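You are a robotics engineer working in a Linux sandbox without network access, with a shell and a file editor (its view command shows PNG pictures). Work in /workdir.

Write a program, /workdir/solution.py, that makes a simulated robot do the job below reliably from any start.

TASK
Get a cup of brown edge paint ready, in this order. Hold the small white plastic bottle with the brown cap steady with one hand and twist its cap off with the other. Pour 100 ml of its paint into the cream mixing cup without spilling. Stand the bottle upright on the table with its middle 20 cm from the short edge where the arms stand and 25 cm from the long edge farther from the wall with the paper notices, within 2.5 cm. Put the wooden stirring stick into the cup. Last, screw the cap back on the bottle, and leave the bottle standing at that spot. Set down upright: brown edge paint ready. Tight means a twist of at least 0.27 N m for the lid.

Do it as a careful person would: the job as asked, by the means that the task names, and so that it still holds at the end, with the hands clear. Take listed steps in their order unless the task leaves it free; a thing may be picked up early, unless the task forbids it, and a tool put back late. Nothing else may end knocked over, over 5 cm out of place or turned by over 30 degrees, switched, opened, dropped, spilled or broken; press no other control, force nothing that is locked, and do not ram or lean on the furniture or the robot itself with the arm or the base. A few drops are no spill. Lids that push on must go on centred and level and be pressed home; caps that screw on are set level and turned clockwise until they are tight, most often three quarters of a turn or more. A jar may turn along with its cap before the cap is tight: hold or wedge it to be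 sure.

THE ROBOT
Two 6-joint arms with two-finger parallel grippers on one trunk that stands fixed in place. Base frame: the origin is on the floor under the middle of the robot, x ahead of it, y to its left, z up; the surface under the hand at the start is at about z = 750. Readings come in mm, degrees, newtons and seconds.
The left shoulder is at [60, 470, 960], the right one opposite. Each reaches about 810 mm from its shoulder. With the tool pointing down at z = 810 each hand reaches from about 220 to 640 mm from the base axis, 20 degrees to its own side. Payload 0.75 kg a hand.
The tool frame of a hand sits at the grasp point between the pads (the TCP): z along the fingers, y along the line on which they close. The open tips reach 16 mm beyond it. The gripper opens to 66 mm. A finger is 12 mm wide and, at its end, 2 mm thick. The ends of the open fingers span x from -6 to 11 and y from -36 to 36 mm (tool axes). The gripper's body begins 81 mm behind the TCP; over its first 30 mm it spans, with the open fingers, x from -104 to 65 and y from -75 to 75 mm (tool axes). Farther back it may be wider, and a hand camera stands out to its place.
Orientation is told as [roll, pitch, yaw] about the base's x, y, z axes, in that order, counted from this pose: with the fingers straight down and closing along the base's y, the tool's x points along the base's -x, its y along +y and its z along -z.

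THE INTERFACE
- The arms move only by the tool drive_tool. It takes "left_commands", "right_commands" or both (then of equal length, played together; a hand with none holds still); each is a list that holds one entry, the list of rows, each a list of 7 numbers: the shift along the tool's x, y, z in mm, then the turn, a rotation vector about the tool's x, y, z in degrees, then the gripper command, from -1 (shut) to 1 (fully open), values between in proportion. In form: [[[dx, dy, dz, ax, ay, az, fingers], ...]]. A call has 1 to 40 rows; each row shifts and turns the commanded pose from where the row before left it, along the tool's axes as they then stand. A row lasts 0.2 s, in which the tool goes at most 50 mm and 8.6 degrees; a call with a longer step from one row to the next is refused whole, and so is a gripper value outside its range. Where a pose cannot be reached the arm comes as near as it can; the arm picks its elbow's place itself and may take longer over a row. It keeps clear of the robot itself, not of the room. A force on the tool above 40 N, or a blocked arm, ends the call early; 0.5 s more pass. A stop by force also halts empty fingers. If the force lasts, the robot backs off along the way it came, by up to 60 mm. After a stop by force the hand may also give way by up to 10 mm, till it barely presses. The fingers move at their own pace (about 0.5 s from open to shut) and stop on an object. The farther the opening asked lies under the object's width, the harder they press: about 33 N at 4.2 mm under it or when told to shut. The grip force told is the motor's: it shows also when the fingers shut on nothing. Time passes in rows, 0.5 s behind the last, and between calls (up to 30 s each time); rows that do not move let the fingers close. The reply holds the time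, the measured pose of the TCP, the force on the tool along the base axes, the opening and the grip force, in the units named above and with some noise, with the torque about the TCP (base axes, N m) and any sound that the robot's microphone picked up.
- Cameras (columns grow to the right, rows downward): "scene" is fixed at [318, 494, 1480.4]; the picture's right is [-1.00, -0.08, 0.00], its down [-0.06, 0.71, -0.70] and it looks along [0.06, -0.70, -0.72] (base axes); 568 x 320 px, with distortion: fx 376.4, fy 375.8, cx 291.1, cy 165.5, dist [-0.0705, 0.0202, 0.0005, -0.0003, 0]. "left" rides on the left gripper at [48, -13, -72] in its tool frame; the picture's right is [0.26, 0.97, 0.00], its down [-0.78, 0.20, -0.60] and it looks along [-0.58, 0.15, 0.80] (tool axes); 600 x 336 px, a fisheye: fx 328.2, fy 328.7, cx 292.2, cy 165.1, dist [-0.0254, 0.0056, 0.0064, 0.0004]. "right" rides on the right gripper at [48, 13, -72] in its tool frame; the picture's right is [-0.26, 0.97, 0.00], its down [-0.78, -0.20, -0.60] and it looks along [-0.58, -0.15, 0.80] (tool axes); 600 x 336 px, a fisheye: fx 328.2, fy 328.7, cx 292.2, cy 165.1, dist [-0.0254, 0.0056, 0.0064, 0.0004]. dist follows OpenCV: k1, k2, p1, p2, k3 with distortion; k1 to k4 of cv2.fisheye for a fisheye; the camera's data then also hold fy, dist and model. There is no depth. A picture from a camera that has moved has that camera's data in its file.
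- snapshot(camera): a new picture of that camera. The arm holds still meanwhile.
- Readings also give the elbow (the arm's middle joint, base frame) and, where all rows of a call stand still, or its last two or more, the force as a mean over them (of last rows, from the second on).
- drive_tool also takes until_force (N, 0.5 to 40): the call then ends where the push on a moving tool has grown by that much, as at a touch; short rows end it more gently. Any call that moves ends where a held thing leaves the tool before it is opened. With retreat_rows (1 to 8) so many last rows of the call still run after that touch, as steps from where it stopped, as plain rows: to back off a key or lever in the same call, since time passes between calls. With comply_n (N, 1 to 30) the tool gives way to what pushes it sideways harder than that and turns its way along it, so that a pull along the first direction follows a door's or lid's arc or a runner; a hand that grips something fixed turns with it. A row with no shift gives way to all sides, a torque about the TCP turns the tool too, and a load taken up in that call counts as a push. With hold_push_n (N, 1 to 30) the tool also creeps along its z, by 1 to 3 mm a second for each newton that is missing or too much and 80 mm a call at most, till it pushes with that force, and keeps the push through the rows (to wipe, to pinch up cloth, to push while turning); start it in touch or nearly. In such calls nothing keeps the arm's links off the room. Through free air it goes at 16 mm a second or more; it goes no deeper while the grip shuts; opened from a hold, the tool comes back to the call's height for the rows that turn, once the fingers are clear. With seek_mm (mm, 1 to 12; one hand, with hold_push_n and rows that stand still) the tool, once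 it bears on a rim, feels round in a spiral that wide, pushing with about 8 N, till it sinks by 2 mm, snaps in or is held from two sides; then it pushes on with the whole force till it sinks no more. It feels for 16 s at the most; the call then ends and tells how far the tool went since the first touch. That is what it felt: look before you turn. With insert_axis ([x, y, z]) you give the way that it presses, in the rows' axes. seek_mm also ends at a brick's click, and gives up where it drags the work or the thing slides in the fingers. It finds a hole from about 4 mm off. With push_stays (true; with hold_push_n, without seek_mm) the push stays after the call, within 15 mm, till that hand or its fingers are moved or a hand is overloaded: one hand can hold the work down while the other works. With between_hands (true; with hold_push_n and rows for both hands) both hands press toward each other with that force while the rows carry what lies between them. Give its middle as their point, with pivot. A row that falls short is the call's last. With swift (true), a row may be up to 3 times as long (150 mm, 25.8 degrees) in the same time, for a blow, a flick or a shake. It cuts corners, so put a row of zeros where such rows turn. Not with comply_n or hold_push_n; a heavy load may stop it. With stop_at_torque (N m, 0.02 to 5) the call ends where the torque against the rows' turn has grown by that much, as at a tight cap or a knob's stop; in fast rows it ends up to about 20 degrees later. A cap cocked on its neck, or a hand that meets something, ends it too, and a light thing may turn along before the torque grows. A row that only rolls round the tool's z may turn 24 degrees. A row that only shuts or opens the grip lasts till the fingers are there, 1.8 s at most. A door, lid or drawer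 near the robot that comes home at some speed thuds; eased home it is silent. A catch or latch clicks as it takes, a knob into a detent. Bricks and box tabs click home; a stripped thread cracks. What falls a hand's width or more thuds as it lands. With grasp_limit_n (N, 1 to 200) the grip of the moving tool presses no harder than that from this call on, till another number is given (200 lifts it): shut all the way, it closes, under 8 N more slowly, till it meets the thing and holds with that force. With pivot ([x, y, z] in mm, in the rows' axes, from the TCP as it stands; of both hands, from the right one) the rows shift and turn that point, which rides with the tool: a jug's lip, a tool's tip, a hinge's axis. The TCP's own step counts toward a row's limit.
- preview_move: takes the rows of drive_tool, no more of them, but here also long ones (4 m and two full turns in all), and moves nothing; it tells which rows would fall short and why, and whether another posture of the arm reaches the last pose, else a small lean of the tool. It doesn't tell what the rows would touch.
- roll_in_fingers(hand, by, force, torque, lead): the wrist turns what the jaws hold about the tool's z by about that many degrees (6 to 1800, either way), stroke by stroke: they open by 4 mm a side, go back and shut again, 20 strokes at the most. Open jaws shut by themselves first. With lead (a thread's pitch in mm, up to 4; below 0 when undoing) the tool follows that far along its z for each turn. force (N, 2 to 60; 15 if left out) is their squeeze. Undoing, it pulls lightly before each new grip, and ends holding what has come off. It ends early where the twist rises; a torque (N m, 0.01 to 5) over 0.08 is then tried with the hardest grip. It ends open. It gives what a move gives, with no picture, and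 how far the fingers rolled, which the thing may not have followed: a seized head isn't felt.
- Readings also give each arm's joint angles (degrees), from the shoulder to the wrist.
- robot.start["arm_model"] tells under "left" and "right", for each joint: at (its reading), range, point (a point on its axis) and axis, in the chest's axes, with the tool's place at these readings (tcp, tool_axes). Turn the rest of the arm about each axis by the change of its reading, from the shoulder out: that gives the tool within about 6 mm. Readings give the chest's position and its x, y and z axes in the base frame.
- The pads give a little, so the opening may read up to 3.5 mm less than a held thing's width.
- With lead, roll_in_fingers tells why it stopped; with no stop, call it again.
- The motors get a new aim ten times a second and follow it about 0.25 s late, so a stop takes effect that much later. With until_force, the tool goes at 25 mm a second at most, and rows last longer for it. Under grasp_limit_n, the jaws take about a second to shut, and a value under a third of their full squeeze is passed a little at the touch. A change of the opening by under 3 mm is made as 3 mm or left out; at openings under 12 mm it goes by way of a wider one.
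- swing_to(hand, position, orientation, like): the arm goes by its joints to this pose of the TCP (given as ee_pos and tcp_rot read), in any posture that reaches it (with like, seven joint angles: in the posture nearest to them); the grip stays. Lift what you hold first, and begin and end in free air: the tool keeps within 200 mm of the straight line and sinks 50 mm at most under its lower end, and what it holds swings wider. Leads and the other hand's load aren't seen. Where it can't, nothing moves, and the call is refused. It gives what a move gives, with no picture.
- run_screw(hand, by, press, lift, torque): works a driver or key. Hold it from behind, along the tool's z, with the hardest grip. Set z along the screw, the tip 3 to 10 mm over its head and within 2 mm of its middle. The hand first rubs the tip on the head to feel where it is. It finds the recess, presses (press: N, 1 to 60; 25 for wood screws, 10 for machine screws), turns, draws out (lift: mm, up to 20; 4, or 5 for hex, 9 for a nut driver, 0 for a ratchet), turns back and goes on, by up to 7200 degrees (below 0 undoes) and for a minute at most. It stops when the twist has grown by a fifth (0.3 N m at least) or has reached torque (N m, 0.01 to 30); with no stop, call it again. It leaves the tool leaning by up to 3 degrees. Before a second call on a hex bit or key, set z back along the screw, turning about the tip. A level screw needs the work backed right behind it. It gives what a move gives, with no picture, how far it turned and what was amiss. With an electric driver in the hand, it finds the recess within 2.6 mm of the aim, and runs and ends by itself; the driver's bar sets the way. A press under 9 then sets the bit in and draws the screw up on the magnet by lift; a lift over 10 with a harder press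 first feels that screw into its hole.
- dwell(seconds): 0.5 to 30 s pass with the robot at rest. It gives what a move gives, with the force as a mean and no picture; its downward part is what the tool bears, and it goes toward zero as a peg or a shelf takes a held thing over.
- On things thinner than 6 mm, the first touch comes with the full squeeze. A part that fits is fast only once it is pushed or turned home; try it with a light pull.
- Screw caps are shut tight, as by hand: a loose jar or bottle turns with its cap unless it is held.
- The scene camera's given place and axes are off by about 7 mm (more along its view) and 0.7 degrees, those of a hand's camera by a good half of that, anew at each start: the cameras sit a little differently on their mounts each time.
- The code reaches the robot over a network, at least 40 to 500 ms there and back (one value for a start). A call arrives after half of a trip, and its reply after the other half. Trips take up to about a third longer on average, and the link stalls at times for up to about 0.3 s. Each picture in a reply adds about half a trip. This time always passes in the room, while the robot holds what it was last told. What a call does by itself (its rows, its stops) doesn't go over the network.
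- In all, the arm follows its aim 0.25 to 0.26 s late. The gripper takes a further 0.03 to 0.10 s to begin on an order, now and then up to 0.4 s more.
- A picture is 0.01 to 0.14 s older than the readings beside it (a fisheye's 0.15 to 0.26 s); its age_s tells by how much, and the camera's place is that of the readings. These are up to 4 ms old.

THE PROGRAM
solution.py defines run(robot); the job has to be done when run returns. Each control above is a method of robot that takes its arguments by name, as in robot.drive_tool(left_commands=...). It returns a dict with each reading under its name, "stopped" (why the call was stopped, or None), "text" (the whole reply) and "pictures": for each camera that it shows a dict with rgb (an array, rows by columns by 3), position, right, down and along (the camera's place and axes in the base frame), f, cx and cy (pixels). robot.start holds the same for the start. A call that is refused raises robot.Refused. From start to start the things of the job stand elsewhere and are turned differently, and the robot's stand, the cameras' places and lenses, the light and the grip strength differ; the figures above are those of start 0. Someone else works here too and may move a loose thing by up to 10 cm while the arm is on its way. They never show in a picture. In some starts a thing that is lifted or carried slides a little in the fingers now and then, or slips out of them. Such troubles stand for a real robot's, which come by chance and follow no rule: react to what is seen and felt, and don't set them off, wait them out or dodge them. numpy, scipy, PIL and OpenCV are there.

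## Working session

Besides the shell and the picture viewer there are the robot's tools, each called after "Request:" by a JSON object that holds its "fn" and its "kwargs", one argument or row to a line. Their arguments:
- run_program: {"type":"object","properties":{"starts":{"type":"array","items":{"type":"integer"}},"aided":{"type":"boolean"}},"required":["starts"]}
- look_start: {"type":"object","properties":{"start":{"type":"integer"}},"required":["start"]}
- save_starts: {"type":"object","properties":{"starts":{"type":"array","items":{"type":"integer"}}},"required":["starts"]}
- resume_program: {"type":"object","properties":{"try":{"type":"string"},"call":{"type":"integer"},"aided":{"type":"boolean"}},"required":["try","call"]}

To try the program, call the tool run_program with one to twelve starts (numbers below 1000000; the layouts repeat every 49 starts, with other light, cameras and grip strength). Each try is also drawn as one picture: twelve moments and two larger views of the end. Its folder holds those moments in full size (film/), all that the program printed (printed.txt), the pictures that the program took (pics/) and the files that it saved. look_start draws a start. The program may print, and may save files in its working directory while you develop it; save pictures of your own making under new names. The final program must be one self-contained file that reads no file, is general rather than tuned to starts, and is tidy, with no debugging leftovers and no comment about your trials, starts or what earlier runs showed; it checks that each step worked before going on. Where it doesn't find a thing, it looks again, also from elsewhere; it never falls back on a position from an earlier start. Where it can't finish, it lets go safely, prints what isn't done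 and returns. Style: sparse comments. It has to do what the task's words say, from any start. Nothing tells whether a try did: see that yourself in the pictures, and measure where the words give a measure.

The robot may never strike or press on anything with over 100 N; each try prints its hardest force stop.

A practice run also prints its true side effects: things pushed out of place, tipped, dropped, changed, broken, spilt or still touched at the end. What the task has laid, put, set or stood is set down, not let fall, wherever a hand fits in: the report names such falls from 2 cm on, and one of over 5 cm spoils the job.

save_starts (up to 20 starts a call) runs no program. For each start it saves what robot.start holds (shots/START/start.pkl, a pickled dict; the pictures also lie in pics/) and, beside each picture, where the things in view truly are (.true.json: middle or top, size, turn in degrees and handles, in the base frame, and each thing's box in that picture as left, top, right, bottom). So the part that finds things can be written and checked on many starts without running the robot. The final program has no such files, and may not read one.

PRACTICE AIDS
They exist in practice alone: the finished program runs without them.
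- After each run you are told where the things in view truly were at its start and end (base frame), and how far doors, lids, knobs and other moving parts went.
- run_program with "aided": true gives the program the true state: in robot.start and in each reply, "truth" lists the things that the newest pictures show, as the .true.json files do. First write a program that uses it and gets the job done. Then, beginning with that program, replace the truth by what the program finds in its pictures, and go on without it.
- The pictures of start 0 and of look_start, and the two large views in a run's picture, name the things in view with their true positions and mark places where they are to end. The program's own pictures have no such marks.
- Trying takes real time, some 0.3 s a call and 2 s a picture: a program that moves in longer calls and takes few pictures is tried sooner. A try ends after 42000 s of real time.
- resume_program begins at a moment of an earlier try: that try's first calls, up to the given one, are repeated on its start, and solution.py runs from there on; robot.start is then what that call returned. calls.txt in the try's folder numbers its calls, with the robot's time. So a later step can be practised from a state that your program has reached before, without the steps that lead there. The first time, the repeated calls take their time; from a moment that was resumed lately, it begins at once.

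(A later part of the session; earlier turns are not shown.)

```bash
cd /workdir; cp solution.py dev/final_050.py.txt; grep -n -iE "stop|force" runs/050_start29410/calls.txt | head; cat runs/050_start29410/printed.txt; ls runs/050_start29410/film; python - <<'E'
import cv2,glob,numpy as np
ims=[]
for d in sorted(glob.glob('/workdir/runs/050_*')):
    f=sorted(glob.glob(d+'/pics/*_left.png'),key=lambda f:int(f.split('/')[-1].split('_')[0]))[-1]
    a=cv2.imread(f); b=cv2.imread(sorted(glob.glob(d+'/film/*.png'))[-1]); 
    a=cv2.resize(a,(450,252)); b=cv2.resize(b,(450,252)); im=np.hstack([b,a]); cv2.putText(im,d[-5:],(5,20),0,.7,(0,0,255),2); ims.append(im)
cv2.imwrite('/workdir/view/a.png',np.vstack([np.hstack(ims[i:i+2]) for i in range(0,12,2)]))
E
```

```text
Brown edge paint ready: 101 ml in the cup, the cap turned to 0.47 N m, the bottle 5 mm from its spot.
00_0s.png
01_18s.png
02_46s.png
03_82s.png
04_105s.png
05_135s.png
06_170s.png
07_212s.png
08_254s.png
09_312s.png
10_372s.png
11_458s.png
```

View /workdir/view/a.png

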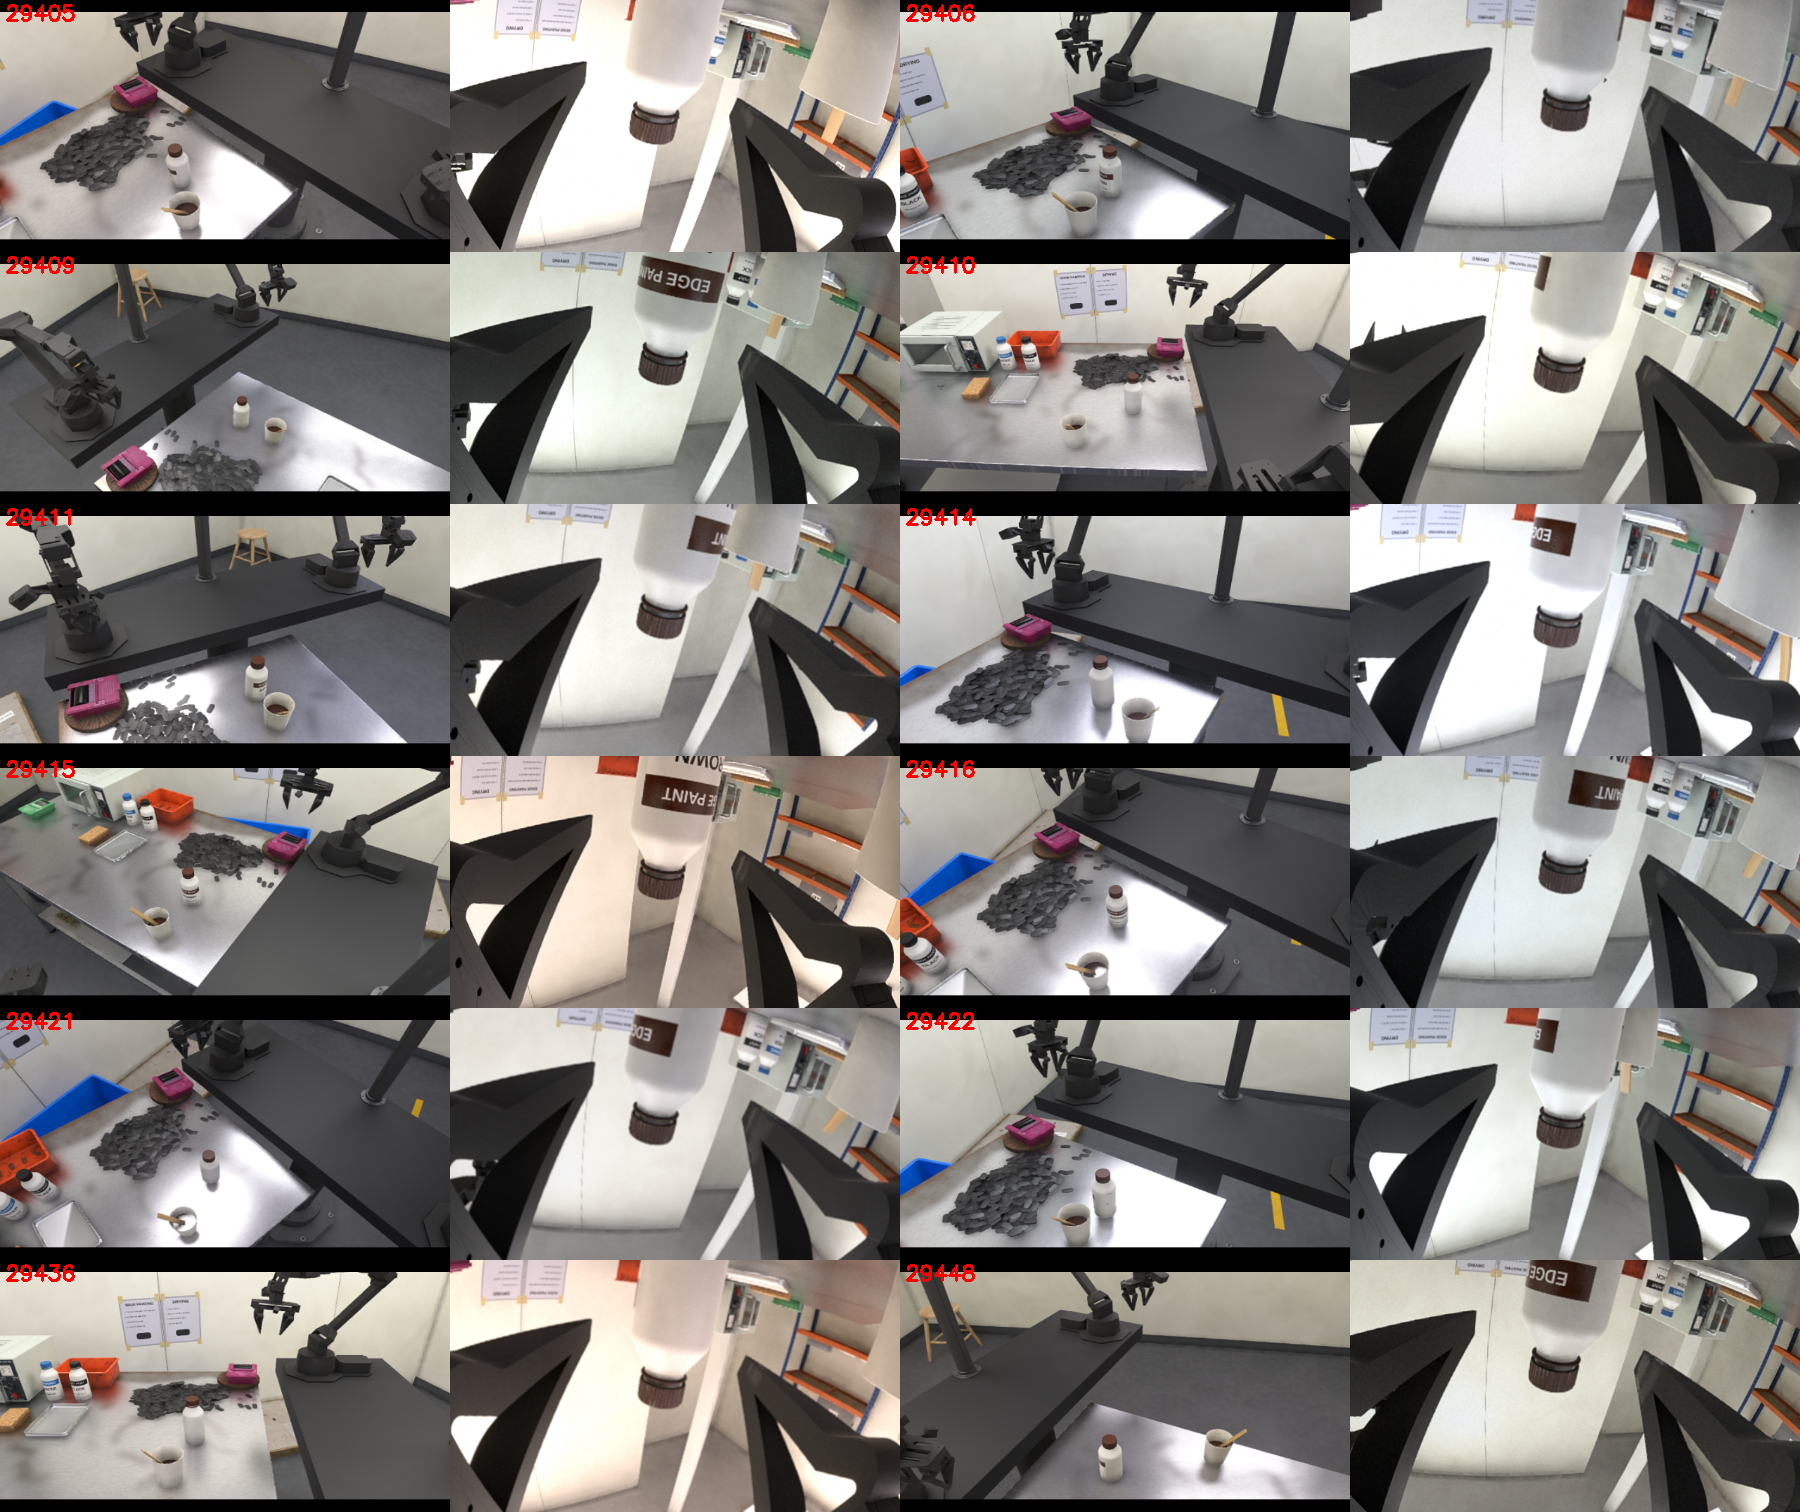

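Request:
{"fn": "run_program", "kwargs": {
  "starts": [34304,34312,34313,34319,34324,34325,34328,34333,34338,34340,34342,34344]
}}

```text
start 34304: the program ran to its end; ended at 490 s after 329 calls; force stops 0; side effects: none; picture: runs/051_start34304/film.png
truly, at the start (base frame, mm): brown paint bottle middle [343.0, -45.0, 824.0], turned 39.0 degrees; mixing cup middle [402.0, 68.0, 795.0], turned -98.0 degrees; steel table top [830.0, -170.0, 750.0], turned -90.0 degrees; stirring stick middle [286.0, 100.0, 752.0], turned 19.0 degrees; lid middle [343.0, -45.0, 893.0], turned 39.0 degrees; leather tab middle [339.0, -222.0, 751.0], turned -40.0 degrees; leather tab middle [399.0, -174.0, 751.0], turned -45.0 degrees; leather tab middle [382.0, -220.0, 754.0], turned 33.0 degrees; leather tab middle [347.0, -236.0, 753.0], turned -79.0 degrees; leather tab middle [370.0, -225.0, 752.0], turned 75.0 degrees; leather tab middle [419.0, -208.0, 758.0], turned 1.0 degrees; leather tab middle [409.0, -227.0, 757.0], turned 5.0 degrees; leather tab middle [416.0, -218.0, 756.0], turned -33.0 degrees; leather tab middle [378.0, -267.0, 761.0], turned 74.0 degrees; leather tab middle [365.0, -248.0, 751.0], turned -96.0 degrees; leather tab middle [270.0, -247.0, 751.0], turned -68.0 degrees
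truly, at the end (base frame, mm): brown paint bottle middle [400.0, -42.0, 824.0], turned 98.0 degrees; mixing cup middle [402.0, 68.0, 795.0], turned -98.0 degrees; stirring stick middle [400.0, 85.0, 819.0], turned 96.0 degrees; pink paint box flap middle [264.0, -402.0, 807.0], turned to -0.0 degrees (shut 0.0, open 115.0); pink box roller middle [258.0, -474.0, 794.0], turned to 0.0 degrees (shut 0.0, open 360.0); edge paint box middle [260.0, -444.0, 788.0], turned -95.0 degrees; round bamboo stand middle [274.0, -448.0, 759.0], turned -90.0 degrees; leather tab middle [325.0, -368.0, 755.0], turned -63.0 degrees; leather tab middle [344.0, -386.0, 755.0], turned -35.0 degrees; leather tab middle [240.0, -318.0, 751.0], turned -58.0 degrees; leather tab middle [360.0, -394.0, 761.0], turned 11.0 degrees; leather tab middle [319.0, -346.0, 754.0], turned -45.0 degrees; leather tab middle [339.0, -373.0, 752.0], turned 10.0 degrees; leather tab middle [321.0, -325.0, 760.0], turned -30.0 degrees; leather tab middle [334.0, -356.0, 752.0], turned 20.0 degrees; leather tab middle [343.0, -349.0, 759.0], turned -43.0 degrees
truly, parts that move: pink paint box flap turns from 0 (shut) to 115 (open) degrees: -0 at the start, -0 to -0 on the way, -0 at the end; pink box roller turns from 0 (shut) to 360 (open) degrees: 0 at the start, 0 to 0 on the way, 0 at the end
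Brown edge paint ready: 102 ml in the cup, the cap turned to 0.47 N m, the bottle 2 mm from its spot.

start 34312: the program ran to its end; ended at 521 s after 349 calls; force stops 0; side effects: none; picture: runs/051_start34312/film.png
truly, at the start (base frame, mm): brown paint bottle middle [419.0, -143.0, 824.0], turned 48.0 degrees; mixing cup middle [398.0, 4.0, 795.0], turned 11.0 degrees; steel table top [830.0, -220.0, 750.0], turned -90.0 degrees; stirring stick middle [249.0, -85.0, 752.0], turned -73.0 degrees; lid middle [419.0, -143.0, 893.0], turned 48.0 degrees; leather tab middle [385.0, -340.0, 763.0], turned 6.0 degrees; leather tab middle [378.0, -317.0, 761.0], turned 74.0 degrees; leather tab middle [362.0, -342.0, 761.0], turned -64.0 degrees; leather tab middle [388.0, -325.0, 759.0], turned -56.0 degrees; leather tab middle [379.0, -334.0, 758.0], turned 43.0 degrees; leather tab middle [408.0, -299.0, 758.0], turned -36.0 degrees; leather tab middle [422.0, -320.0, 758.0], turned 38.0 degrees; leather tab middle [415.0, -323.0, 756.0], turned -9.0 degrees; leather tab middle [414.0, -295.0, 757.0], turned 11.0 degrees; leather tab middle [389.0, -348.0, 756.0], turned -6.0 degrees; leather tab middle [370.0, -369.0, 759.0], turned 14.0 degrees
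truly, at the end (base frame, mm): brown paint bottle middle [400.0, -91.0, 824.0], turned 51.0 degrees; mixing cup middle [424.0, 23.0, 795.0], turned 5.0 degrees; steel table top [830.0, -220.0, 750.0], turned -90.0 degrees; stirring stick middle [437.0, 33.0, 819.0], turned -139.0 degrees; pink paint box flap middle [264.0, -452.0, 807.0], turned to -0.0 degrees (shut 0.0, open 115.0); edge paint box middle [260.0, -494.0, 788.0], turned -95.0 degrees; pink box roller middle [258.0, -524.0, 794.0], turned to 0.0 degrees (shut 0.0, open 360.0); round bamboo stand middle [274.0, -498.0, 759.0], turned -90.0 degrees; leather tab middle [240.0, -368.0, 751.0], turned -58.0 degrees; leather tab middle [325.0, -418.0, 755.0], turned -63.0 degrees; leather tab middle [321.0, -375.0, 760.0], turned -30.0 degrees; leather tab middle [319.0, -396.0, 754.0], turned -45.0 degrees; leather tab middle [343.0, -399.0, 759.0], turned -43.0 degrees; leather tab middle [332.0, -376.0, 758.0], turned 3.0 degrees; leather tab middle [344.0, -436.0, 755.0], turned -35.0 degrees; leather tab middle [323.0, -382.0, 753.0], turned -13.0 degrees
truly, parts that move: pink paint box flap turns from 0 (shut) to 115 (open) degrees: -0 at the start, -0 to -0 on the way, -0 at the end; pink box roller turns from 0 (shut) to 360 (open) degrees: 0 at the start, 0 to 0 on the way, 0 at the end
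Brown edge paint ready: 102 ml in the cup, the cap turned to 0.45 N m, the bottle 2 mm from its spot.

start 34313: the program ran to its end; ended at 638 s after 455 calls; force stops 0; side effects: none; picture: runs/051_start34313/film.png
truly, at the start (base frame, mm): brown paint bottle middle [368.0, -91.0, 824.0], turned -3.0 degrees; mixing cup middle [514.0, 28.0, 795.0], turned -66.0 degrees; steel table top [830.0, -270.0, 750.0], turned -90.0 degrees; stirring stick middle [250.0, -113.0, 752.0], turned -88.0 degrees; lid middle [368.0, -91.0, 893.0], turned -3.0 degrees; leather tab middle [338.0, -323.0, 751.0], turned -40.0 degrees; leather tab middle [399.0, -274.0, 751.0], turned -45.0 degrees; leather tab middle [246.0, -336.0, 751.0], turned -66.0 degrees; leather tab middle [347.0, -336.0, 753.0], turned -79.0 degrees; leather tab middle [382.0, -320.0, 754.0], turned 33.0 degrees; leather tab middle [370.0, -325.0, 752.0], turned 75.0 degrees; leather tab middle [270.0, -347.0, 751.0], turned -68.0 degrees; leather tab middle [419.0, -308.0, 758.0], turned 1.0 degrees; leather tab middle [224.0, -343.0, 751.0], turned -88.0 degrees; leather tab middle [409.0, -327.0, 757.0], turned 5.0 degrees; leather tab middle [416.0, -318.0, 756.0], turned -33.0 degrees
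truly, at the end (base frame, mm): brown paint bottle middle [404.0, -145.0, 824.0], turned -1.0 degrees; mixing cup middle [514.0, 28.0, 795.0], turned -66.0 degrees; steel table top [830.0, -270.0, 750.0], turned -90.0 degrees; stirring stick middle [531.0, 28.0, 820.0], turned -173.0 degrees; pink paint box flap middle [264.0, -502.0, 807.0], turned to -0.0 degrees (shut 0.0, open 115.0); pink box roller middle [258.0, -574.0, 794.0], turned to 0.0 degrees (shut 0.0, open 360.0); edge paint box middle [260.0, -544.0, 788.0], turned -95.0 degrees; round bamboo stand middle [274.0, -549.0, 759.0], turned -90.0 degrees; leather tab middle [240.0, -418.0, 751.0], turned -58.0 degrees; leather tab middle [325.0, -468.0, 755.0], turned -63.0 degrees; leather tab middle [319.0, -446.0, 754.0], turned -45.0 degrees; leather tab middle [344.0, -486.0, 755.0], turned -35.0 degrees; leather tab middle [321.0, -425.0, 760.0], turned -30.0 degrees; leather tab middle [339.0, -473.0, 752.0], turned 10.0 degrees; leather tab middle [360.0, -494.0, 761.0], turned 11.0 degrees; leather tab middle [343.0, -449.0, 759.0], turned -43.0 degrees
truly, parts that move: pink paint box flap turns from 0 (shut) to 115 (open) degrees: -0 at the start, -0 to -0 on the way, -0 at the end; pink box roller turns from 0 (shut) to 360 (open) degrees: 0 at the start, 0 to 0 on the way, 0 at the end
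Brown edge paint ready: 103 ml in the cup, the cap turned to 0.49 N m, the bottle 1 mm from its spot.

start 34319: the program ran to its end; ended at 589 s after 416 calls; force stops 0; side effects: none; picture: runs/051_start34319/film.png
truly, at the start (base frame, mm): brown paint bottle middle [486.0, -56.0, 824.0], turned -62.0 degrees; mixing cup middle [381.0, 75.0, 795.0], turned 46.0 degrees; steel table top [830.0, -170.0, 750.0], turned -90.0 degrees; stirring stick middle [245.0, 1.0, 752.0], turned -65.0 degrees; lid middle [486.0, -56.0, 893.0], turned -62.0 degrees; leather tab middle [339.0, -222.0, 751.0], turned -40.0 degrees; leather tab middle [399.0, -174.0, 751.0], turned -45.0 degrees; leather tab middle [382.0, -220.0, 754.0], turned 33.0 degrees; leather tab middle [347.0, -236.0, 753.0], turned -79.0 degrees; leather tab middle [370.0, -225.0, 752.0], turned 75.0 degrees; leather tab middle [419.0, -208.0, 758.0], turned 1.0 degrees; leather tab middle [409.0, -227.0, 757.0], turned 5.0 degrees; leather tab middle [416.0, -218.0, 756.0], turned -33.0 degrees; leather tab middle [378.0, -267.0, 761.0], turned 74.0 degrees; leather tab middle [365.0, -248.0, 751.0], turned -96.0 degrees; leather tab middle [270.0, -247.0, 751.0], turned -68.0 degrees
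truly, at the end (base frame, mm): brown paint bottle middle [406.0, -41.0, 824.0], turned -54.0 degrees; mixing cup middle [393.0, 104.0, 795.0], turned 36.0 degrees; stirring stick middle [404.0, 116.0, 819.0], turned 49.0 degrees; pink paint box flap middle [264.0, -402.0, 807.0], turned to -0.0 degrees (shut 0.0, open 115.0); pink box roller middle [258.0, -474.0, 794.0], turned to 0.0 degrees (shut 0.0, open 360.0); edge paint box middle [260.0, -444.0, 788.0], turned -95.0 degrees; round bamboo stand middle [274.0, -448.0, 759.0], turned -90.0 degrees; leather tab middle [325.0, -368.0, 755.0], turned -63.0 degrees; leather tab middle [344.0, -386.0, 755.0], turned -35.0 degrees; leather tab middle [360.0, -394.0, 761.0], turned 11.0 degrees; leather tab middle [240.0, -318.0, 751.0], turned -58.0 degrees; leather tab middle [319.0, -346.0, 754.0], turned -45.0 degrees; leather tab middle [339.0, -373.0, 752.0], turned 10.0 degrees; leather tab middle [334.0, -356.0, 752.0], turned 20.0 degrees; leather tab middle [343.0, -349.0, 759.0], turned -43.0 degrees; leather tab middle [321.0, -325.0, 760.0], turned -30.0 degrees
truly, parts that move: pink paint box flap turns from 0 (shut) to 115 (open) degrees: -0 at the start, -0 to -0 on the way, -0 at the end; pink box roller turns from 0 (shut) to 360 (open) degrees: 0 at the start, 0 to 0 on the way, 0 at the end
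Brown edge paint ready: 99 ml in the cup, the cap turned to 0.45 N m, the bottle 4 mm from its spot.

start 34324: the program ran to its end; ended at 1572 s after 1786 calls; force stops 0; side effects: none; picture: runs/051_start34324/film.png
truly, at the start (base frame, mm): brown paint bottle middle [433.0, -209.0, 824.0], turned -102.0 degrees; mixing cup middle [518.0, 61.0, 795.0], turned 126.0 degrees; steel table top [880.0, -270.0, 750.0], turned -90.0 degrees; stirring stick middle [347.0, -83.0, 752.0], turned 45.0 degrees; lid middle [433.0, -209.0, 893.0], turned -102.0 degrees; leather tab middle [449.0, -274.0, 751.0], turned -45.0 degrees; leather tab middle [389.0, -322.0, 751.0], turned -40.0 degrees; leather tab middle [432.0, -320.0, 754.0], turned 33.0 degrees; leather tab middle [420.0, -325.0, 752.0], turned 75.0 degrees; leather tab middle [397.0, -336.0, 753.0], turned -79.0 degrees; leather tab middle [469.0, -308.0, 758.0], turned 1.0 degrees; leather tab middle [466.0, -318.0, 756.0], turned -33.0 degrees; leather tab middle [459.0, -327.0, 757.0], turned 5.0 degrees; leather tab middle [296.0, -336.0, 751.0], turned -66.0 degrees; leather tab middle [320.0, -347.0, 751.0], turned -68.0 degrees; leather tab middle [476.0, -303.0, 753.0], turned 3.0 degrees
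truly, at the end (base frame, mm): brown paint bottle middle [447.0, -139.0, 824.0], turned -99.0 degrees; mixing cup middle [518.0, 61.0, 795.0], turned 126.0 degrees; steel table top [880.0, -270.0, 750.0], turned -90.0 degrees; stirring stick middle [347.0, -83.0, 752.0], turned 45.0 degrees; pink paint box flap middle [314.0, -502.0, 807.0], turned to -0.0 degrees (shut 0.0, open 115.0); edge paint box middle [310.0, -544.0, 788.0], turned -95.0 degrees; pink box roller middle [308.0, -574.0, 794.0], turned to 0.0 degrees (shut 0.0, open 360.0); leather tab middle [290.0, -418.0, 751.0], turned -58.0 degrees; leather tab middle [274.0, -343.0, 751.0], turned -88.0 degrees; round bamboo stand middle [324.0, -548.0, 759.0], turned -90.0 degrees; leather tab middle [296.0, -336.0, 751.0], turned -66.0 degrees; leather tab middle [371.0, -425.0, 760.0], turned -30.0 degrees; leather tab middle [320.0, -347.0, 751.0], turned -68.0 degrees; leather tab middle [369.0, -446.0, 754.0], turned -45.0 degrees; leather tab middle [375.0, -468.0, 755.0], turned -63.0 degrees; leather tab middle [382.0, -426.0, 758.0], turned 3.0 degrees
truly, parts that move: pink paint box flap turns from 0 (shut) to 115 (open) degrees: -0 at the start, -0 to -0 on the way, -0 at the end; pink box roller turns from 0 (shut) to 360 (open) degrees: 0 at the start, 0 to 0 on the way, 0 at the end
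uncap: the cap could not be reached
uncap: the cap could not be reached
uncap: the cap could not be reached
uncap: the cap could not be reached
Not done: twist the cap off
Not done: pour 100 ml into the cup
Not done: stand the bottle at its spot
Not done: put the stick into the cup
Not done: screw the cap back on
Not done: leave the bottle at its spot

start 34325: the program ran to its end; ended at 470 s after 302 calls; force stops 1, the hardest at 40 N; side effects: none; picture: runs/051_start34325/film.png
truly, at the start (base frame, mm): brown paint bottle middle [363.0, -204.0, 824.0], turned 102.0 degrees; mixing cup middle [409.0, 17.0, 795.0], turned -170.0 degrees; steel table top [830.0, -270.0, 750.0], turned -90.0 degrees; stirring stick middle [314.0, -23.0, 752.0], turned 125.0 degrees; lid middle [363.0, -204.0, 893.0], turned 102.0 degrees; leather tab middle [419.0, -308.0, 758.0], turned 1.0 degrees; leather tab middle [409.0, -327.0, 757.0], turned 5.0 degrees; leather tab middle [416.0, -318.0, 756.0], turned -33.0 degrees; leather tab middle [445.0, -320.0, 758.0], turned -39.0 degrees; leather tab middle [408.0, -349.0, 758.0], turned -36.0 degrees; leather tab middle [382.0, -320.0, 754.0], turned 33.0 degrees; leather tab middle [414.0, -345.0, 757.0], turned 11.0 degrees; leather tab middle [378.0, -367.0, 761.0], turned 74.0 degrees; leather tab middle [426.0, -304.0, 753.0], turned 3.0 degrees; leather tab middle [420.0, -342.0, 755.0], turned -1.0 degrees; leather tab middle [399.0, -274.0, 751.0], turned -45.0 degrees
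truly, at the end (base frame, mm): brown paint bottle middle [405.0, -135.0, 824.0], turned 122.0 degrees; mixing cup middle [409.0, 17.0, 795.0], turned -170.0 degrees; stirring stick middle [427.0, 22.0, 820.0], turned 32.0 degrees; pink paint box flap middle [264.0, -502.0, 807.0], turned to -0.0 degrees (shut 0.0, open 115.0); edge paint box middle [260.0, -544.0, 788.0], turned -95.0 degrees; pink box roller middle [258.0, -574.0, 794.0], turned to 0.0 degrees (shut 0.0, open 360.0); leather tab middle [240.0, -418.0, 751.0], turned -58.0 degrees; leather tab middle [321.0, -425.0, 760.0], turned -30.0 degrees; leather tab middle [319.0, -446.0, 754.0], turned -45.0 degrees; leather tab middle [332.0, -426.0, 758.0], turned 3.0 degrees; leather tab middle [329.0, -428.0, 755.0], turned -7.0 degrees; leather tab middle [323.0, -432.0, 753.0], turned -13.0 degrees; leather tab middle [224.0, -343.0, 751.0], turned -88.0 degrees; leather tab middle [325.0, -468.0, 755.0], turned -63.0 degrees; leather tab middle [326.0, -402.0, 754.0], turned 37.0 degrees; leather tab middle [343.0, -449.0, 759.0], turned -43.0 degrees
truly, parts that move: pink paint box flap turns from 0 (shut) to 115 (open) degrees: -0 at the start, -0 to -0 on the way, -0 at the end; pink box roller turns from 0 (shut) to 360 (open) degrees: 0 at the start, 0 to 0 on the way, 0 at the end
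stand_bottle: the right hand was stopped: stopped in row 3 (right hand): the force on the tool passed its limit at 40 N (the readings are from after the stop); the commanded pose is now the measured one
Brown edge paint ready: 101 ml in the cup, the cap turned to 0.44 N m, the bottle 7 mm from its spot.

start 34328: the program ran to its end; ended at 445 s after 320 calls; force stops 0; side effects: none; picture: runs/051_start34328/film.png
truly, at the start (base frame, mm): brown paint bottle middle [523.0, -122.0, 824.0], turned 179.0 degrees; mixing cup middle [452.0, 20.0, 795.0], turned 14.0 degrees; steel table top [830.0, -220.0, 750.0], turned -90.0 degrees; stirring stick middle [283.0, -12.0, 752.0], turned 178.0 degrees; lid middle [523.0, -122.0, 893.0], turned 179.0 degrees; leather tab middle [399.0, -224.0, 751.0], turned -45.0 degrees; leather tab middle [339.0, -272.0, 751.0], turned -40.0 degrees; leather tab middle [382.0, -270.0, 754.0], turned 33.0 degrees; leather tab middle [370.0, -275.0, 752.0], turned 75.0 degrees; leather tab middle [419.0, -258.0, 758.0], turned 1.0 degrees; leather tab middle [347.0, -286.0, 753.0], turned -79.0 degrees; leather tab middle [416.0, -268.0, 756.0], turned -33.0 degrees; leather tab middle [409.0, -277.0, 757.0], turned 5.0 degrees; leather tab middle [426.0, -253.0, 753.0], turned 3.0 degrees; leather tab middle [246.0, -286.0, 751.0], turned -66.0 degrees; leather tab middle [270.0, -297.0, 751.0], turned -68.0 degrees
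truly, at the end (base frame, mm): brown paint bottle middle [404.0, -85.0, 824.0], turned -165.0 degrees; mixing cup middle [452.0, 20.0, 795.0], turned 14.0 degrees; stirring stick middle [469.0, 20.0, 819.0], turned -176.0 degrees; pink paint box flap middle [264.0, -452.0, 807.0], turned to -0.0 degrees (shut 0.0, open 115.0); edge paint box middle [260.0, -494.0, 788.0], turned -95.0 degrees; pink box roller middle [258.0, -524.0, 794.0], turned to 0.0 degrees (shut 0.0, open 360.0); round bamboo stand middle [274.0, -498.0, 759.0], turned -90.0 degrees; leather tab middle [240.0, -368.0, 751.0], turned -58.0 degrees; leather tab middle [325.0, -418.0, 755.0], turned -63.0 degrees; leather tab middle [321.0, -375.0, 760.0], turned -30.0 degrees; leather tab middle [319.0, -396.0, 754.0], turned -45.0 degrees; leather tab middle [343.0, -399.0, 759.0], turned -43.0 degrees; leather tab middle [332.0, -376.0, 758.0], turned 3.0 degrees; leather tab middle [344.0, -436.0, 755.0], turned -35.0 degrees; leather tab middle [323.0, -382.0, 753.0], turned -13.0 degrees; leather tab middle [334.0, -406.0, 752.0], turned 20.0 degrees
truly, parts that move: pink paint box flap turns from 0 (shut) to 115 (open) degrees: -0 at the start, -0 to -0 on the way, -0 at the end; pink box roller turns from 0 (shut) to 360 (open) degrees: 0 at the start, 0 to 0 on the way, 0 at the end
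Brown edge paint ready: 97 ml in the cup, the cap turned to 0.45 N m, the bottle 3 mm from its spot.

start 34333: the program ran to its end; ended at 519 s after 344 calls; force stops 0; side effects: none; picture: runs/051_start34333/film.png
truly, at the start (base frame, mm): brown paint bottle middle [351.0, -265.0, 824.0], turned -45.0 degrees; mixing cup middle [449.0, -18.0, 795.0], turned 76.0 degrees; steel table top [880.0, -270.0, 750.0], turned -90.0 degrees; stirring stick middle [350.0, -152.0, 752.0], turned 120.0 degrees; lid middle [351.0, -265.0, 893.0], turned -45.0 degrees; pink paint box flap middle [314.0, -502.0, 807.0], turned to -0.0 degrees (shut 0.0, open 115.0); leather tab middle [412.0, -392.0, 761.0], turned -64.0 degrees; leather tab middle [371.0, -425.0, 760.0], turned -30.0 degrees; leather tab middle [435.0, -390.0, 763.0], turned 6.0 degrees; leather tab middle [391.0, -395.0, 758.0], turned 54.0 degrees; leather tab middle [382.0, -426.0, 758.0], turned 3.0 degrees; leather tab middle [428.0, -367.0, 761.0], turned 74.0 degrees; leather tab middle [420.0, -419.0, 759.0], turned 14.0 degrees; leather tab middle [408.0, -398.0, 756.0], turned 25.0 degrees; leather tab middle [393.0, -449.0, 759.0], turned -43.0 degrees; leather tab middle [393.0, -425.0, 756.0], turned 56.0 degrees
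truly, at the end (base frame, mm): brown paint bottle middle [453.0, -143.0, 824.0], turned 5.0 degrees; mixing cup middle [480.0, -7.0, 795.0], turned 54.0 degrees; stirring stick middle [496.0, -2.0, 819.0], turned 19.0 degrees; pink paint box flap middle [314.0, -502.0, 807.0], turned to -0.0 degrees (shut 0.0, open 115.0); leather tab middle [274.0, -343.0, 751.0], turned -88.0 degrees; leather tab middle [290.0, -418.0, 751.0], turned -58.0 degrees; leather tab middle [296.0, -336.0, 751.0], turned -66.0 degrees; leather tab middle [320.0, -347.0, 751.0], turned -68.0 degrees; edge paint box middle [310.0, -544.0, 788.0], turned -95.0 degrees; leather tab middle [371.0, -425.0, 760.0], turned -30.0 degrees; pink box roller middle [308.0, -574.0, 794.0], turned to 0.0 degrees (shut 0.0, open 360.0); leather tab middle [376.0, -402.0, 754.0], turned 37.0 degrees; leather tab middle [369.0, -446.0, 754.0], turned -45.0 degrees; leather tab middle [382.0, -426.0, 758.0], turned 3.0 degrees; leather tab middle [373.0, -432.0, 753.0], turned -13.0 degrees; leather tab middle [377.0, -408.0, 751.0], turned 51.0 degrees
truly, parts that move: pink paint box flap turns from 0 (shut) to 115 (open) degrees: -0 at the start, -0 to -0 on the way, -0 at the end; pink box roller turns from 0 (shut) to 360 (open) degrees: 0 at the start, 0 to 0 on the way, 0 at the end
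Brown edge paint ready: 103 ml in the cup, the cap turned to 0.48 N m, the bottle 3 mm from its spot.

start 34338: the program ran to its end; ended at 609 s after 332 calls; force stops 0; side effects: none; picture: runs/051_start34338/film.png
truly, at the start (base frame, mm): brown paint bottle middle [515.0, -70.0, 824.0], turned -135.0 degrees; mixing cup middle [617.0, 123.0, 795.0], turned 155.0 degrees; steel table top [830.0, -170.0, 750.0], turned -90.0 degrees; stirring stick middle [324.0, 109.0, 752.0], turned -73.0 degrees; lid middle [515.0, -70.0, 893.0], turned -135.0 degrees; leather tab middle [399.0, -174.0, 751.0], turned -45.0 degrees; leather tab middle [419.0, -208.0, 758.0], turned 1.0 degrees; leather tab middle [382.0, -220.0, 754.0], turned 33.0 degrees; leather tab middle [339.0, -222.0, 751.0], turned -40.0 degrees; leather tab middle [370.0, -225.0, 752.0], turned 75.0 degrees; leather tab middle [416.0, -218.0, 756.0], turned -33.0 degrees; leather tab middle [347.0, -236.0, 753.0], turned -79.0 degrees; leather tab middle [409.0, -227.0, 757.0], turned 5.0 degrees; leather tab middle [426.0, -203.0, 753.0], turned 3.0 degrees; leather tab middle [408.0, -221.0, 752.0], turned 15.0 degrees; leather tab middle [445.0, -220.0, 758.0], turned -39.0 degrees
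truly, at the end (base frame, mm): brown paint bottle middle [406.0, -42.0, 824.0], turned -151.0 degrees; mixing cup middle [617.0, 123.0, 795.0], turned 155.0 degrees; steel table top [830.0, -170.0, 750.0], turned -90.0 degrees; stirring stick middle [633.0, 124.0, 819.0], turned -174.0 degrees; pink paint box flap middle [264.0, -402.0, 807.0], turned to -0.0 degrees (shut 0.0, open 115.0); pink box roller middle [258.0, -474.0, 794.0], turned to 0.0 degrees (shut 0.0, open 360.0); edge paint box middle [260.0, -444.0, 788.0], turned -95.0 degrees; round bamboo stand middle [274.0, -448.0, 759.0], turned -90.0 degrees; leather tab middle [325.0, -368.0, 755.0], turned -63.0 degrees; leather tab middle [344.0, -386.0, 755.0], turned -35.0 degrees; leather tab middle [360.0, -394.0, 761.0], turned 11.0 degrees; leather tab middle [240.0, -318.0, 751.0], turned -58.0 degrees; leather tab middle [319.0, -346.0, 754.0], turned -45.0 degrees; leather tab middle [339.0, -373.0, 752.0], turned 10.0 degrees; leather tab middle [334.0, -356.0, 752.0], turned 20.0 degrees; leather tab middle [343.0, -349.0, 759.0], turned -43.0 degrees
truly, parts that move: pink paint box flap turns from 0 (shut) to 115 (open) degrees: -0 at the start, -0 to -0 on the way, -0 at the end; pink box roller turns from 0 (shut) to 360 (open) degrees: 0 at the start, 0 to 0 on the way, 0 at the end
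Brown edge paint ready: 102 ml in the cup, the cap turned to 0.47 N m, the bottle 1 mm from its spot.

start 34340: the program ran to its end; ended at 599 s after 357 calls; force stops 0; side effects: none; picture: runs/051_start34340/film.png
truly, at the start (base frame, mm): brown paint bottle middle [467.0, 7.0, 824.0], turned 131.0 degrees; mixing cup middle [584.0, 129.0, 795.0], turned -101.0 degrees; steel table top [880.0, -170.0, 750.0], turned -90.0 degrees; stirring stick middle [327.0, 40.0, 752.0], turned -153.0 degrees; lid middle [467.0, 7.0, 893.0], turned 131.0 degrees; leather tab middle [389.0, -222.0, 751.0], turned -40.0 degrees; leather tab middle [296.0, -236.0, 751.0], turned -66.0 degrees; leather tab middle [397.0, -236.0, 753.0], turned -79.0 degrees; leather tab middle [320.0, -247.0, 751.0], turned -68.0 degrees; leather tab middle [449.0, -174.0, 751.0], turned -45.0 degrees; leather tab middle [420.0, -225.0, 752.0], turned 75.0 degrees; leather tab middle [432.0, -220.0, 754.0], turned 33.0 degrees; leather tab middle [274.0, -243.0, 751.0], turned -88.0 degrees; leather tab middle [469.0, -208.0, 758.0], turned 1.0 degrees; leather tab middle [415.0, -248.0, 751.0], turned -96.0 degrees; leather tab middle [459.0, -227.0, 757.0], turned 5.0 degrees
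truly, at the end (base frame, mm): brown paint bottle middle [450.0, -41.0, 824.0], turned 117.0 degrees; mixing cup middle [584.0, 129.0, 795.0], turned -101.0 degrees; stirring stick middle [583.0, 146.0, 819.0], turned 87.0 degrees; pink paint box flap middle [314.0, -402.0, 807.0], turned to -0.0 degrees (shut 0.0, open 115.0); pink box roller middle [308.0, -474.0, 794.0], turned to 0.0 degrees (shut 0.0, open 360.0); edge paint box middle [310.0, -444.0, 788.0], turned -95.0 degrees; round bamboo stand middle [324.0, -448.0, 759.0], turned -90.0 degrees; leather tab middle [290.0, -318.0, 751.0], turned -58.0 degrees; leather tab middle [375.0, -368.0, 755.0], turned -63.0 degrees; leather tab middle [369.0, -346.0, 754.0], turned -45.0 degrees; leather tab middle [394.0, -386.0, 755.0], turned -35.0 degrees; leather tab middle [389.0, -373.0, 752.0], turned 10.0 degrees; leather tab middle [371.0, -325.0, 760.0], turned -30.0 degrees; leather tab middle [410.0, -394.0, 761.0], turned 11.0 degrees; leather tab middle [384.0, -356.0, 752.0], turned 20.0 degrees; leather tab middle [393.0, -349.0, 759.0], turned -43.0 degrees
truly, parts that move: pink paint box flap turns from 0 (shut) to 115 (open) degrees: -0 at the start, -0 to -0 on the way, -0 at the end; pink box roller turns from 0 (shut) to 360 (open) degrees: 0 at the start, 0 to 0 on the way, 0 at the end
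Brown edge paint ready: 104 ml in the cup, the cap turned to 0.47 N m, the bottle 3 mm from its spot.

start 34342: the program ran to its end; ended at 409 s after 281 calls; force stops 0; side effects: none; picture: runs/051_start34342/film.png
truly, at the start (base frame, mm): brown paint bottle middle [424.0, -77.0, 824.0], turned -68.0 degrees; mixing cup middle [532.0, 85.0, 795.0], turned 70.0 degrees; steel table top [830.0, -220.0, 750.0], turned -90.0 degrees; stirring stick middle [338.0, 111.0, 752.0], turned -164.0 degrees; lid middle [424.0, -77.0, 893.0], turned -68.0 degrees; leather tab middle [399.0, -224.0, 751.0], turned -45.0 degrees; leather tab middle [339.0, -272.0, 751.0], turned -40.0 degrees; leather tab middle [382.0, -270.0, 754.0], turned 33.0 degrees; leather tab middle [347.0, -286.0, 753.0], turned -79.0 degrees; leather tab middle [370.0, -275.0, 752.0], turned 75.0 degrees; leather tab middle [419.0, -258.0, 758.0], turned 1.0 degrees; leather tab middle [416.0, -268.0, 756.0], turned -33.0 degrees; leather tab middle [409.0, -277.0, 757.0], turned 5.0 degrees; leather tab middle [246.0, -286.0, 751.0], turned -66.0 degrees; leather tab middle [270.0, -297.0, 751.0], turned -68.0 degrees; leather tab middle [426.0, -253.0, 753.0], turned 3.0 degrees
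truly, at the end (base frame, mm): brown paint bottle middle [402.0, -89.0, 824.0], turned -67.0 degrees; mixing cup middle [532.0, 85.0, 795.0], turned 70.0 degrees; steel table top [830.0, -220.0, 750.0], turned -90.0 degrees; stirring stick middle [547.0, 92.0, 819.0], turned -154.0 degrees; pink paint box flap middle [264.0, -452.0, 807.0], turned to -0.0 degrees (shut 0.0, open 115.0); pink box roller middle [258.0, -524.0, 794.0], turned to 0.0 degrees (shut 0.0, open 360.0); edge paint box middle [260.0, -494.0, 788.0], turned -95.0 degrees; round bamboo stand middle [274.0, -498.0, 759.0], turned -90.0 degrees; leather tab middle [240.0, -368.0, 751.0], turned -58.0 degrees; leather tab middle [325.0, -418.0, 755.0], turned -63.0 degrees; leather tab middle [319.0, -396.0, 754.0], turned -45.0 degrees; leather tab middle [321.0, -375.0, 760.0], turned -30.0 degrees; leather tab middle [344.0, -436.0, 755.0], turned -35.0 degrees; leather tab middle [343.0, -399.0, 759.0], turned -43.0 degrees; leather tab middle [339.0, -423.0, 752.0], turned 10.0 degrees; leather tab middle [332.0, -376.0, 758.0], turned 3.0 degrees
truly, parts that move: pink paint box flap turns from 0 (shut) to 115 (open) degrees: -0 at the start, -0 to -0 on the way, -0 at the end; pink box roller turns from 0 (shut) to 360 (open) degrees: 0 at the start, 0 to 0 on the way, 0 at the end
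Brown edge paint ready: 105 ml in the cup, the cap turned to 0.52 N m, the bottle 4 mm from its spot.

start 34344: the program ran to its end; ended at 492 s after 326 calls; force stops 0; side effects: none; picture: runs/051_start34344/film.png
truly, at the start (base frame, mm): brown paint bottle middle [298.0, -211.0, 824.0], turned 56.0 degrees; mixing cup middle [555.0, -79.0, 795.0], turned -34.0 degrees; steel table top [830.0, -220.0, 750.0], turned -90.0 degrees; stirring stick middle [249.0, -67.0, 752.0], turned 110.0 degrees; lid middle [298.0, -211.0, 893.0], turned 56.0 degrees; leather tab middle [399.0, -224.0, 751.0], turned -45.0 degrees; leather tab middle [246.0, -286.0, 751.0], turned -66.0 degrees; leather tab middle [339.0, -272.0, 751.0], turned -40.0 degrees; leather tab middle [270.0, -297.0, 751.0], turned -68.0 degrees; leather tab middle [347.0, -286.0, 753.0], turned -79.0 degrees; leather tab middle [224.0, -293.0, 751.0], turned -88.0 degrees; leather tab middle [370.0, -275.0, 752.0], turned 75.0 degrees; leather tab middle [382.0, -270.0, 754.0], turned 33.0 degrees; leather tab middle [378.0, -317.0, 761.0], turned 74.0 degrees; leather tab middle [365.0, -298.0, 751.0], turned -96.0 degrees; leather tab middle [362.0, -342.0, 761.0], turned -64.0 degrees
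truly, at the end (base frame, mm): brown paint bottle middle [407.0, -90.0, 824.0], turned 96.0 degrees; mixing cup middle [555.0, -79.0, 795.0], turned -34.0 degrees; steel table top [830.0, -220.0, 750.0], turned -90.0 degrees; stirring stick middle [567.0, -91.0, 819.0], turned -46.0 degrees; pink paint box flap middle [264.0, -452.0, 807.0], turned to -0.0 degrees (shut 0.0, open 115.0); edge paint box middle [260.0, -494.0, 788.0], turned -95.0 degrees; pink box roller middle [258.0, -524.0, 794.0], turned to 0.0 degrees (shut 0.0, open 360.0); round bamboo stand middle [274.0, -498.0, 759.0], turned -90.0 degrees; leather tab middle [240.0, -368.0, 751.0], turned -58.0 degrees; leather tab middle [325.0, -418.0, 755.0], turned -63.0 degrees; leather tab middle [321.0, -375.0, 760.0], turned -30.0 degrees; leather tab middle [319.0, -396.0, 754.0], turned -45.0 degrees; leather tab middle [343.0, -399.0, 759.0], turned -43.0 degrees; leather tab middle [332.0, -376.0, 758.0], turned 3.0 degrees; leather tab middle [344.0, -436.0, 755.0], turned -35.0 degrees; leather tab middle [323.0, -382.0, 753.0], turned -13.0 degrees
truly, parts that move: pink paint box flap turns from 0 (shut) to 115 (open) degrees: -0 at the start, -0 to -0 on the way, -0 at the end; pink box roller turns from 0 (shut) to 360 (open) degrees: 0 at the start, 0 to 0 on the way, 0 at the end
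Brown edge paint ready: 96 ml in the cup, the cap turned to 0.46 N m, the bottle 5 mm from its spot.
```

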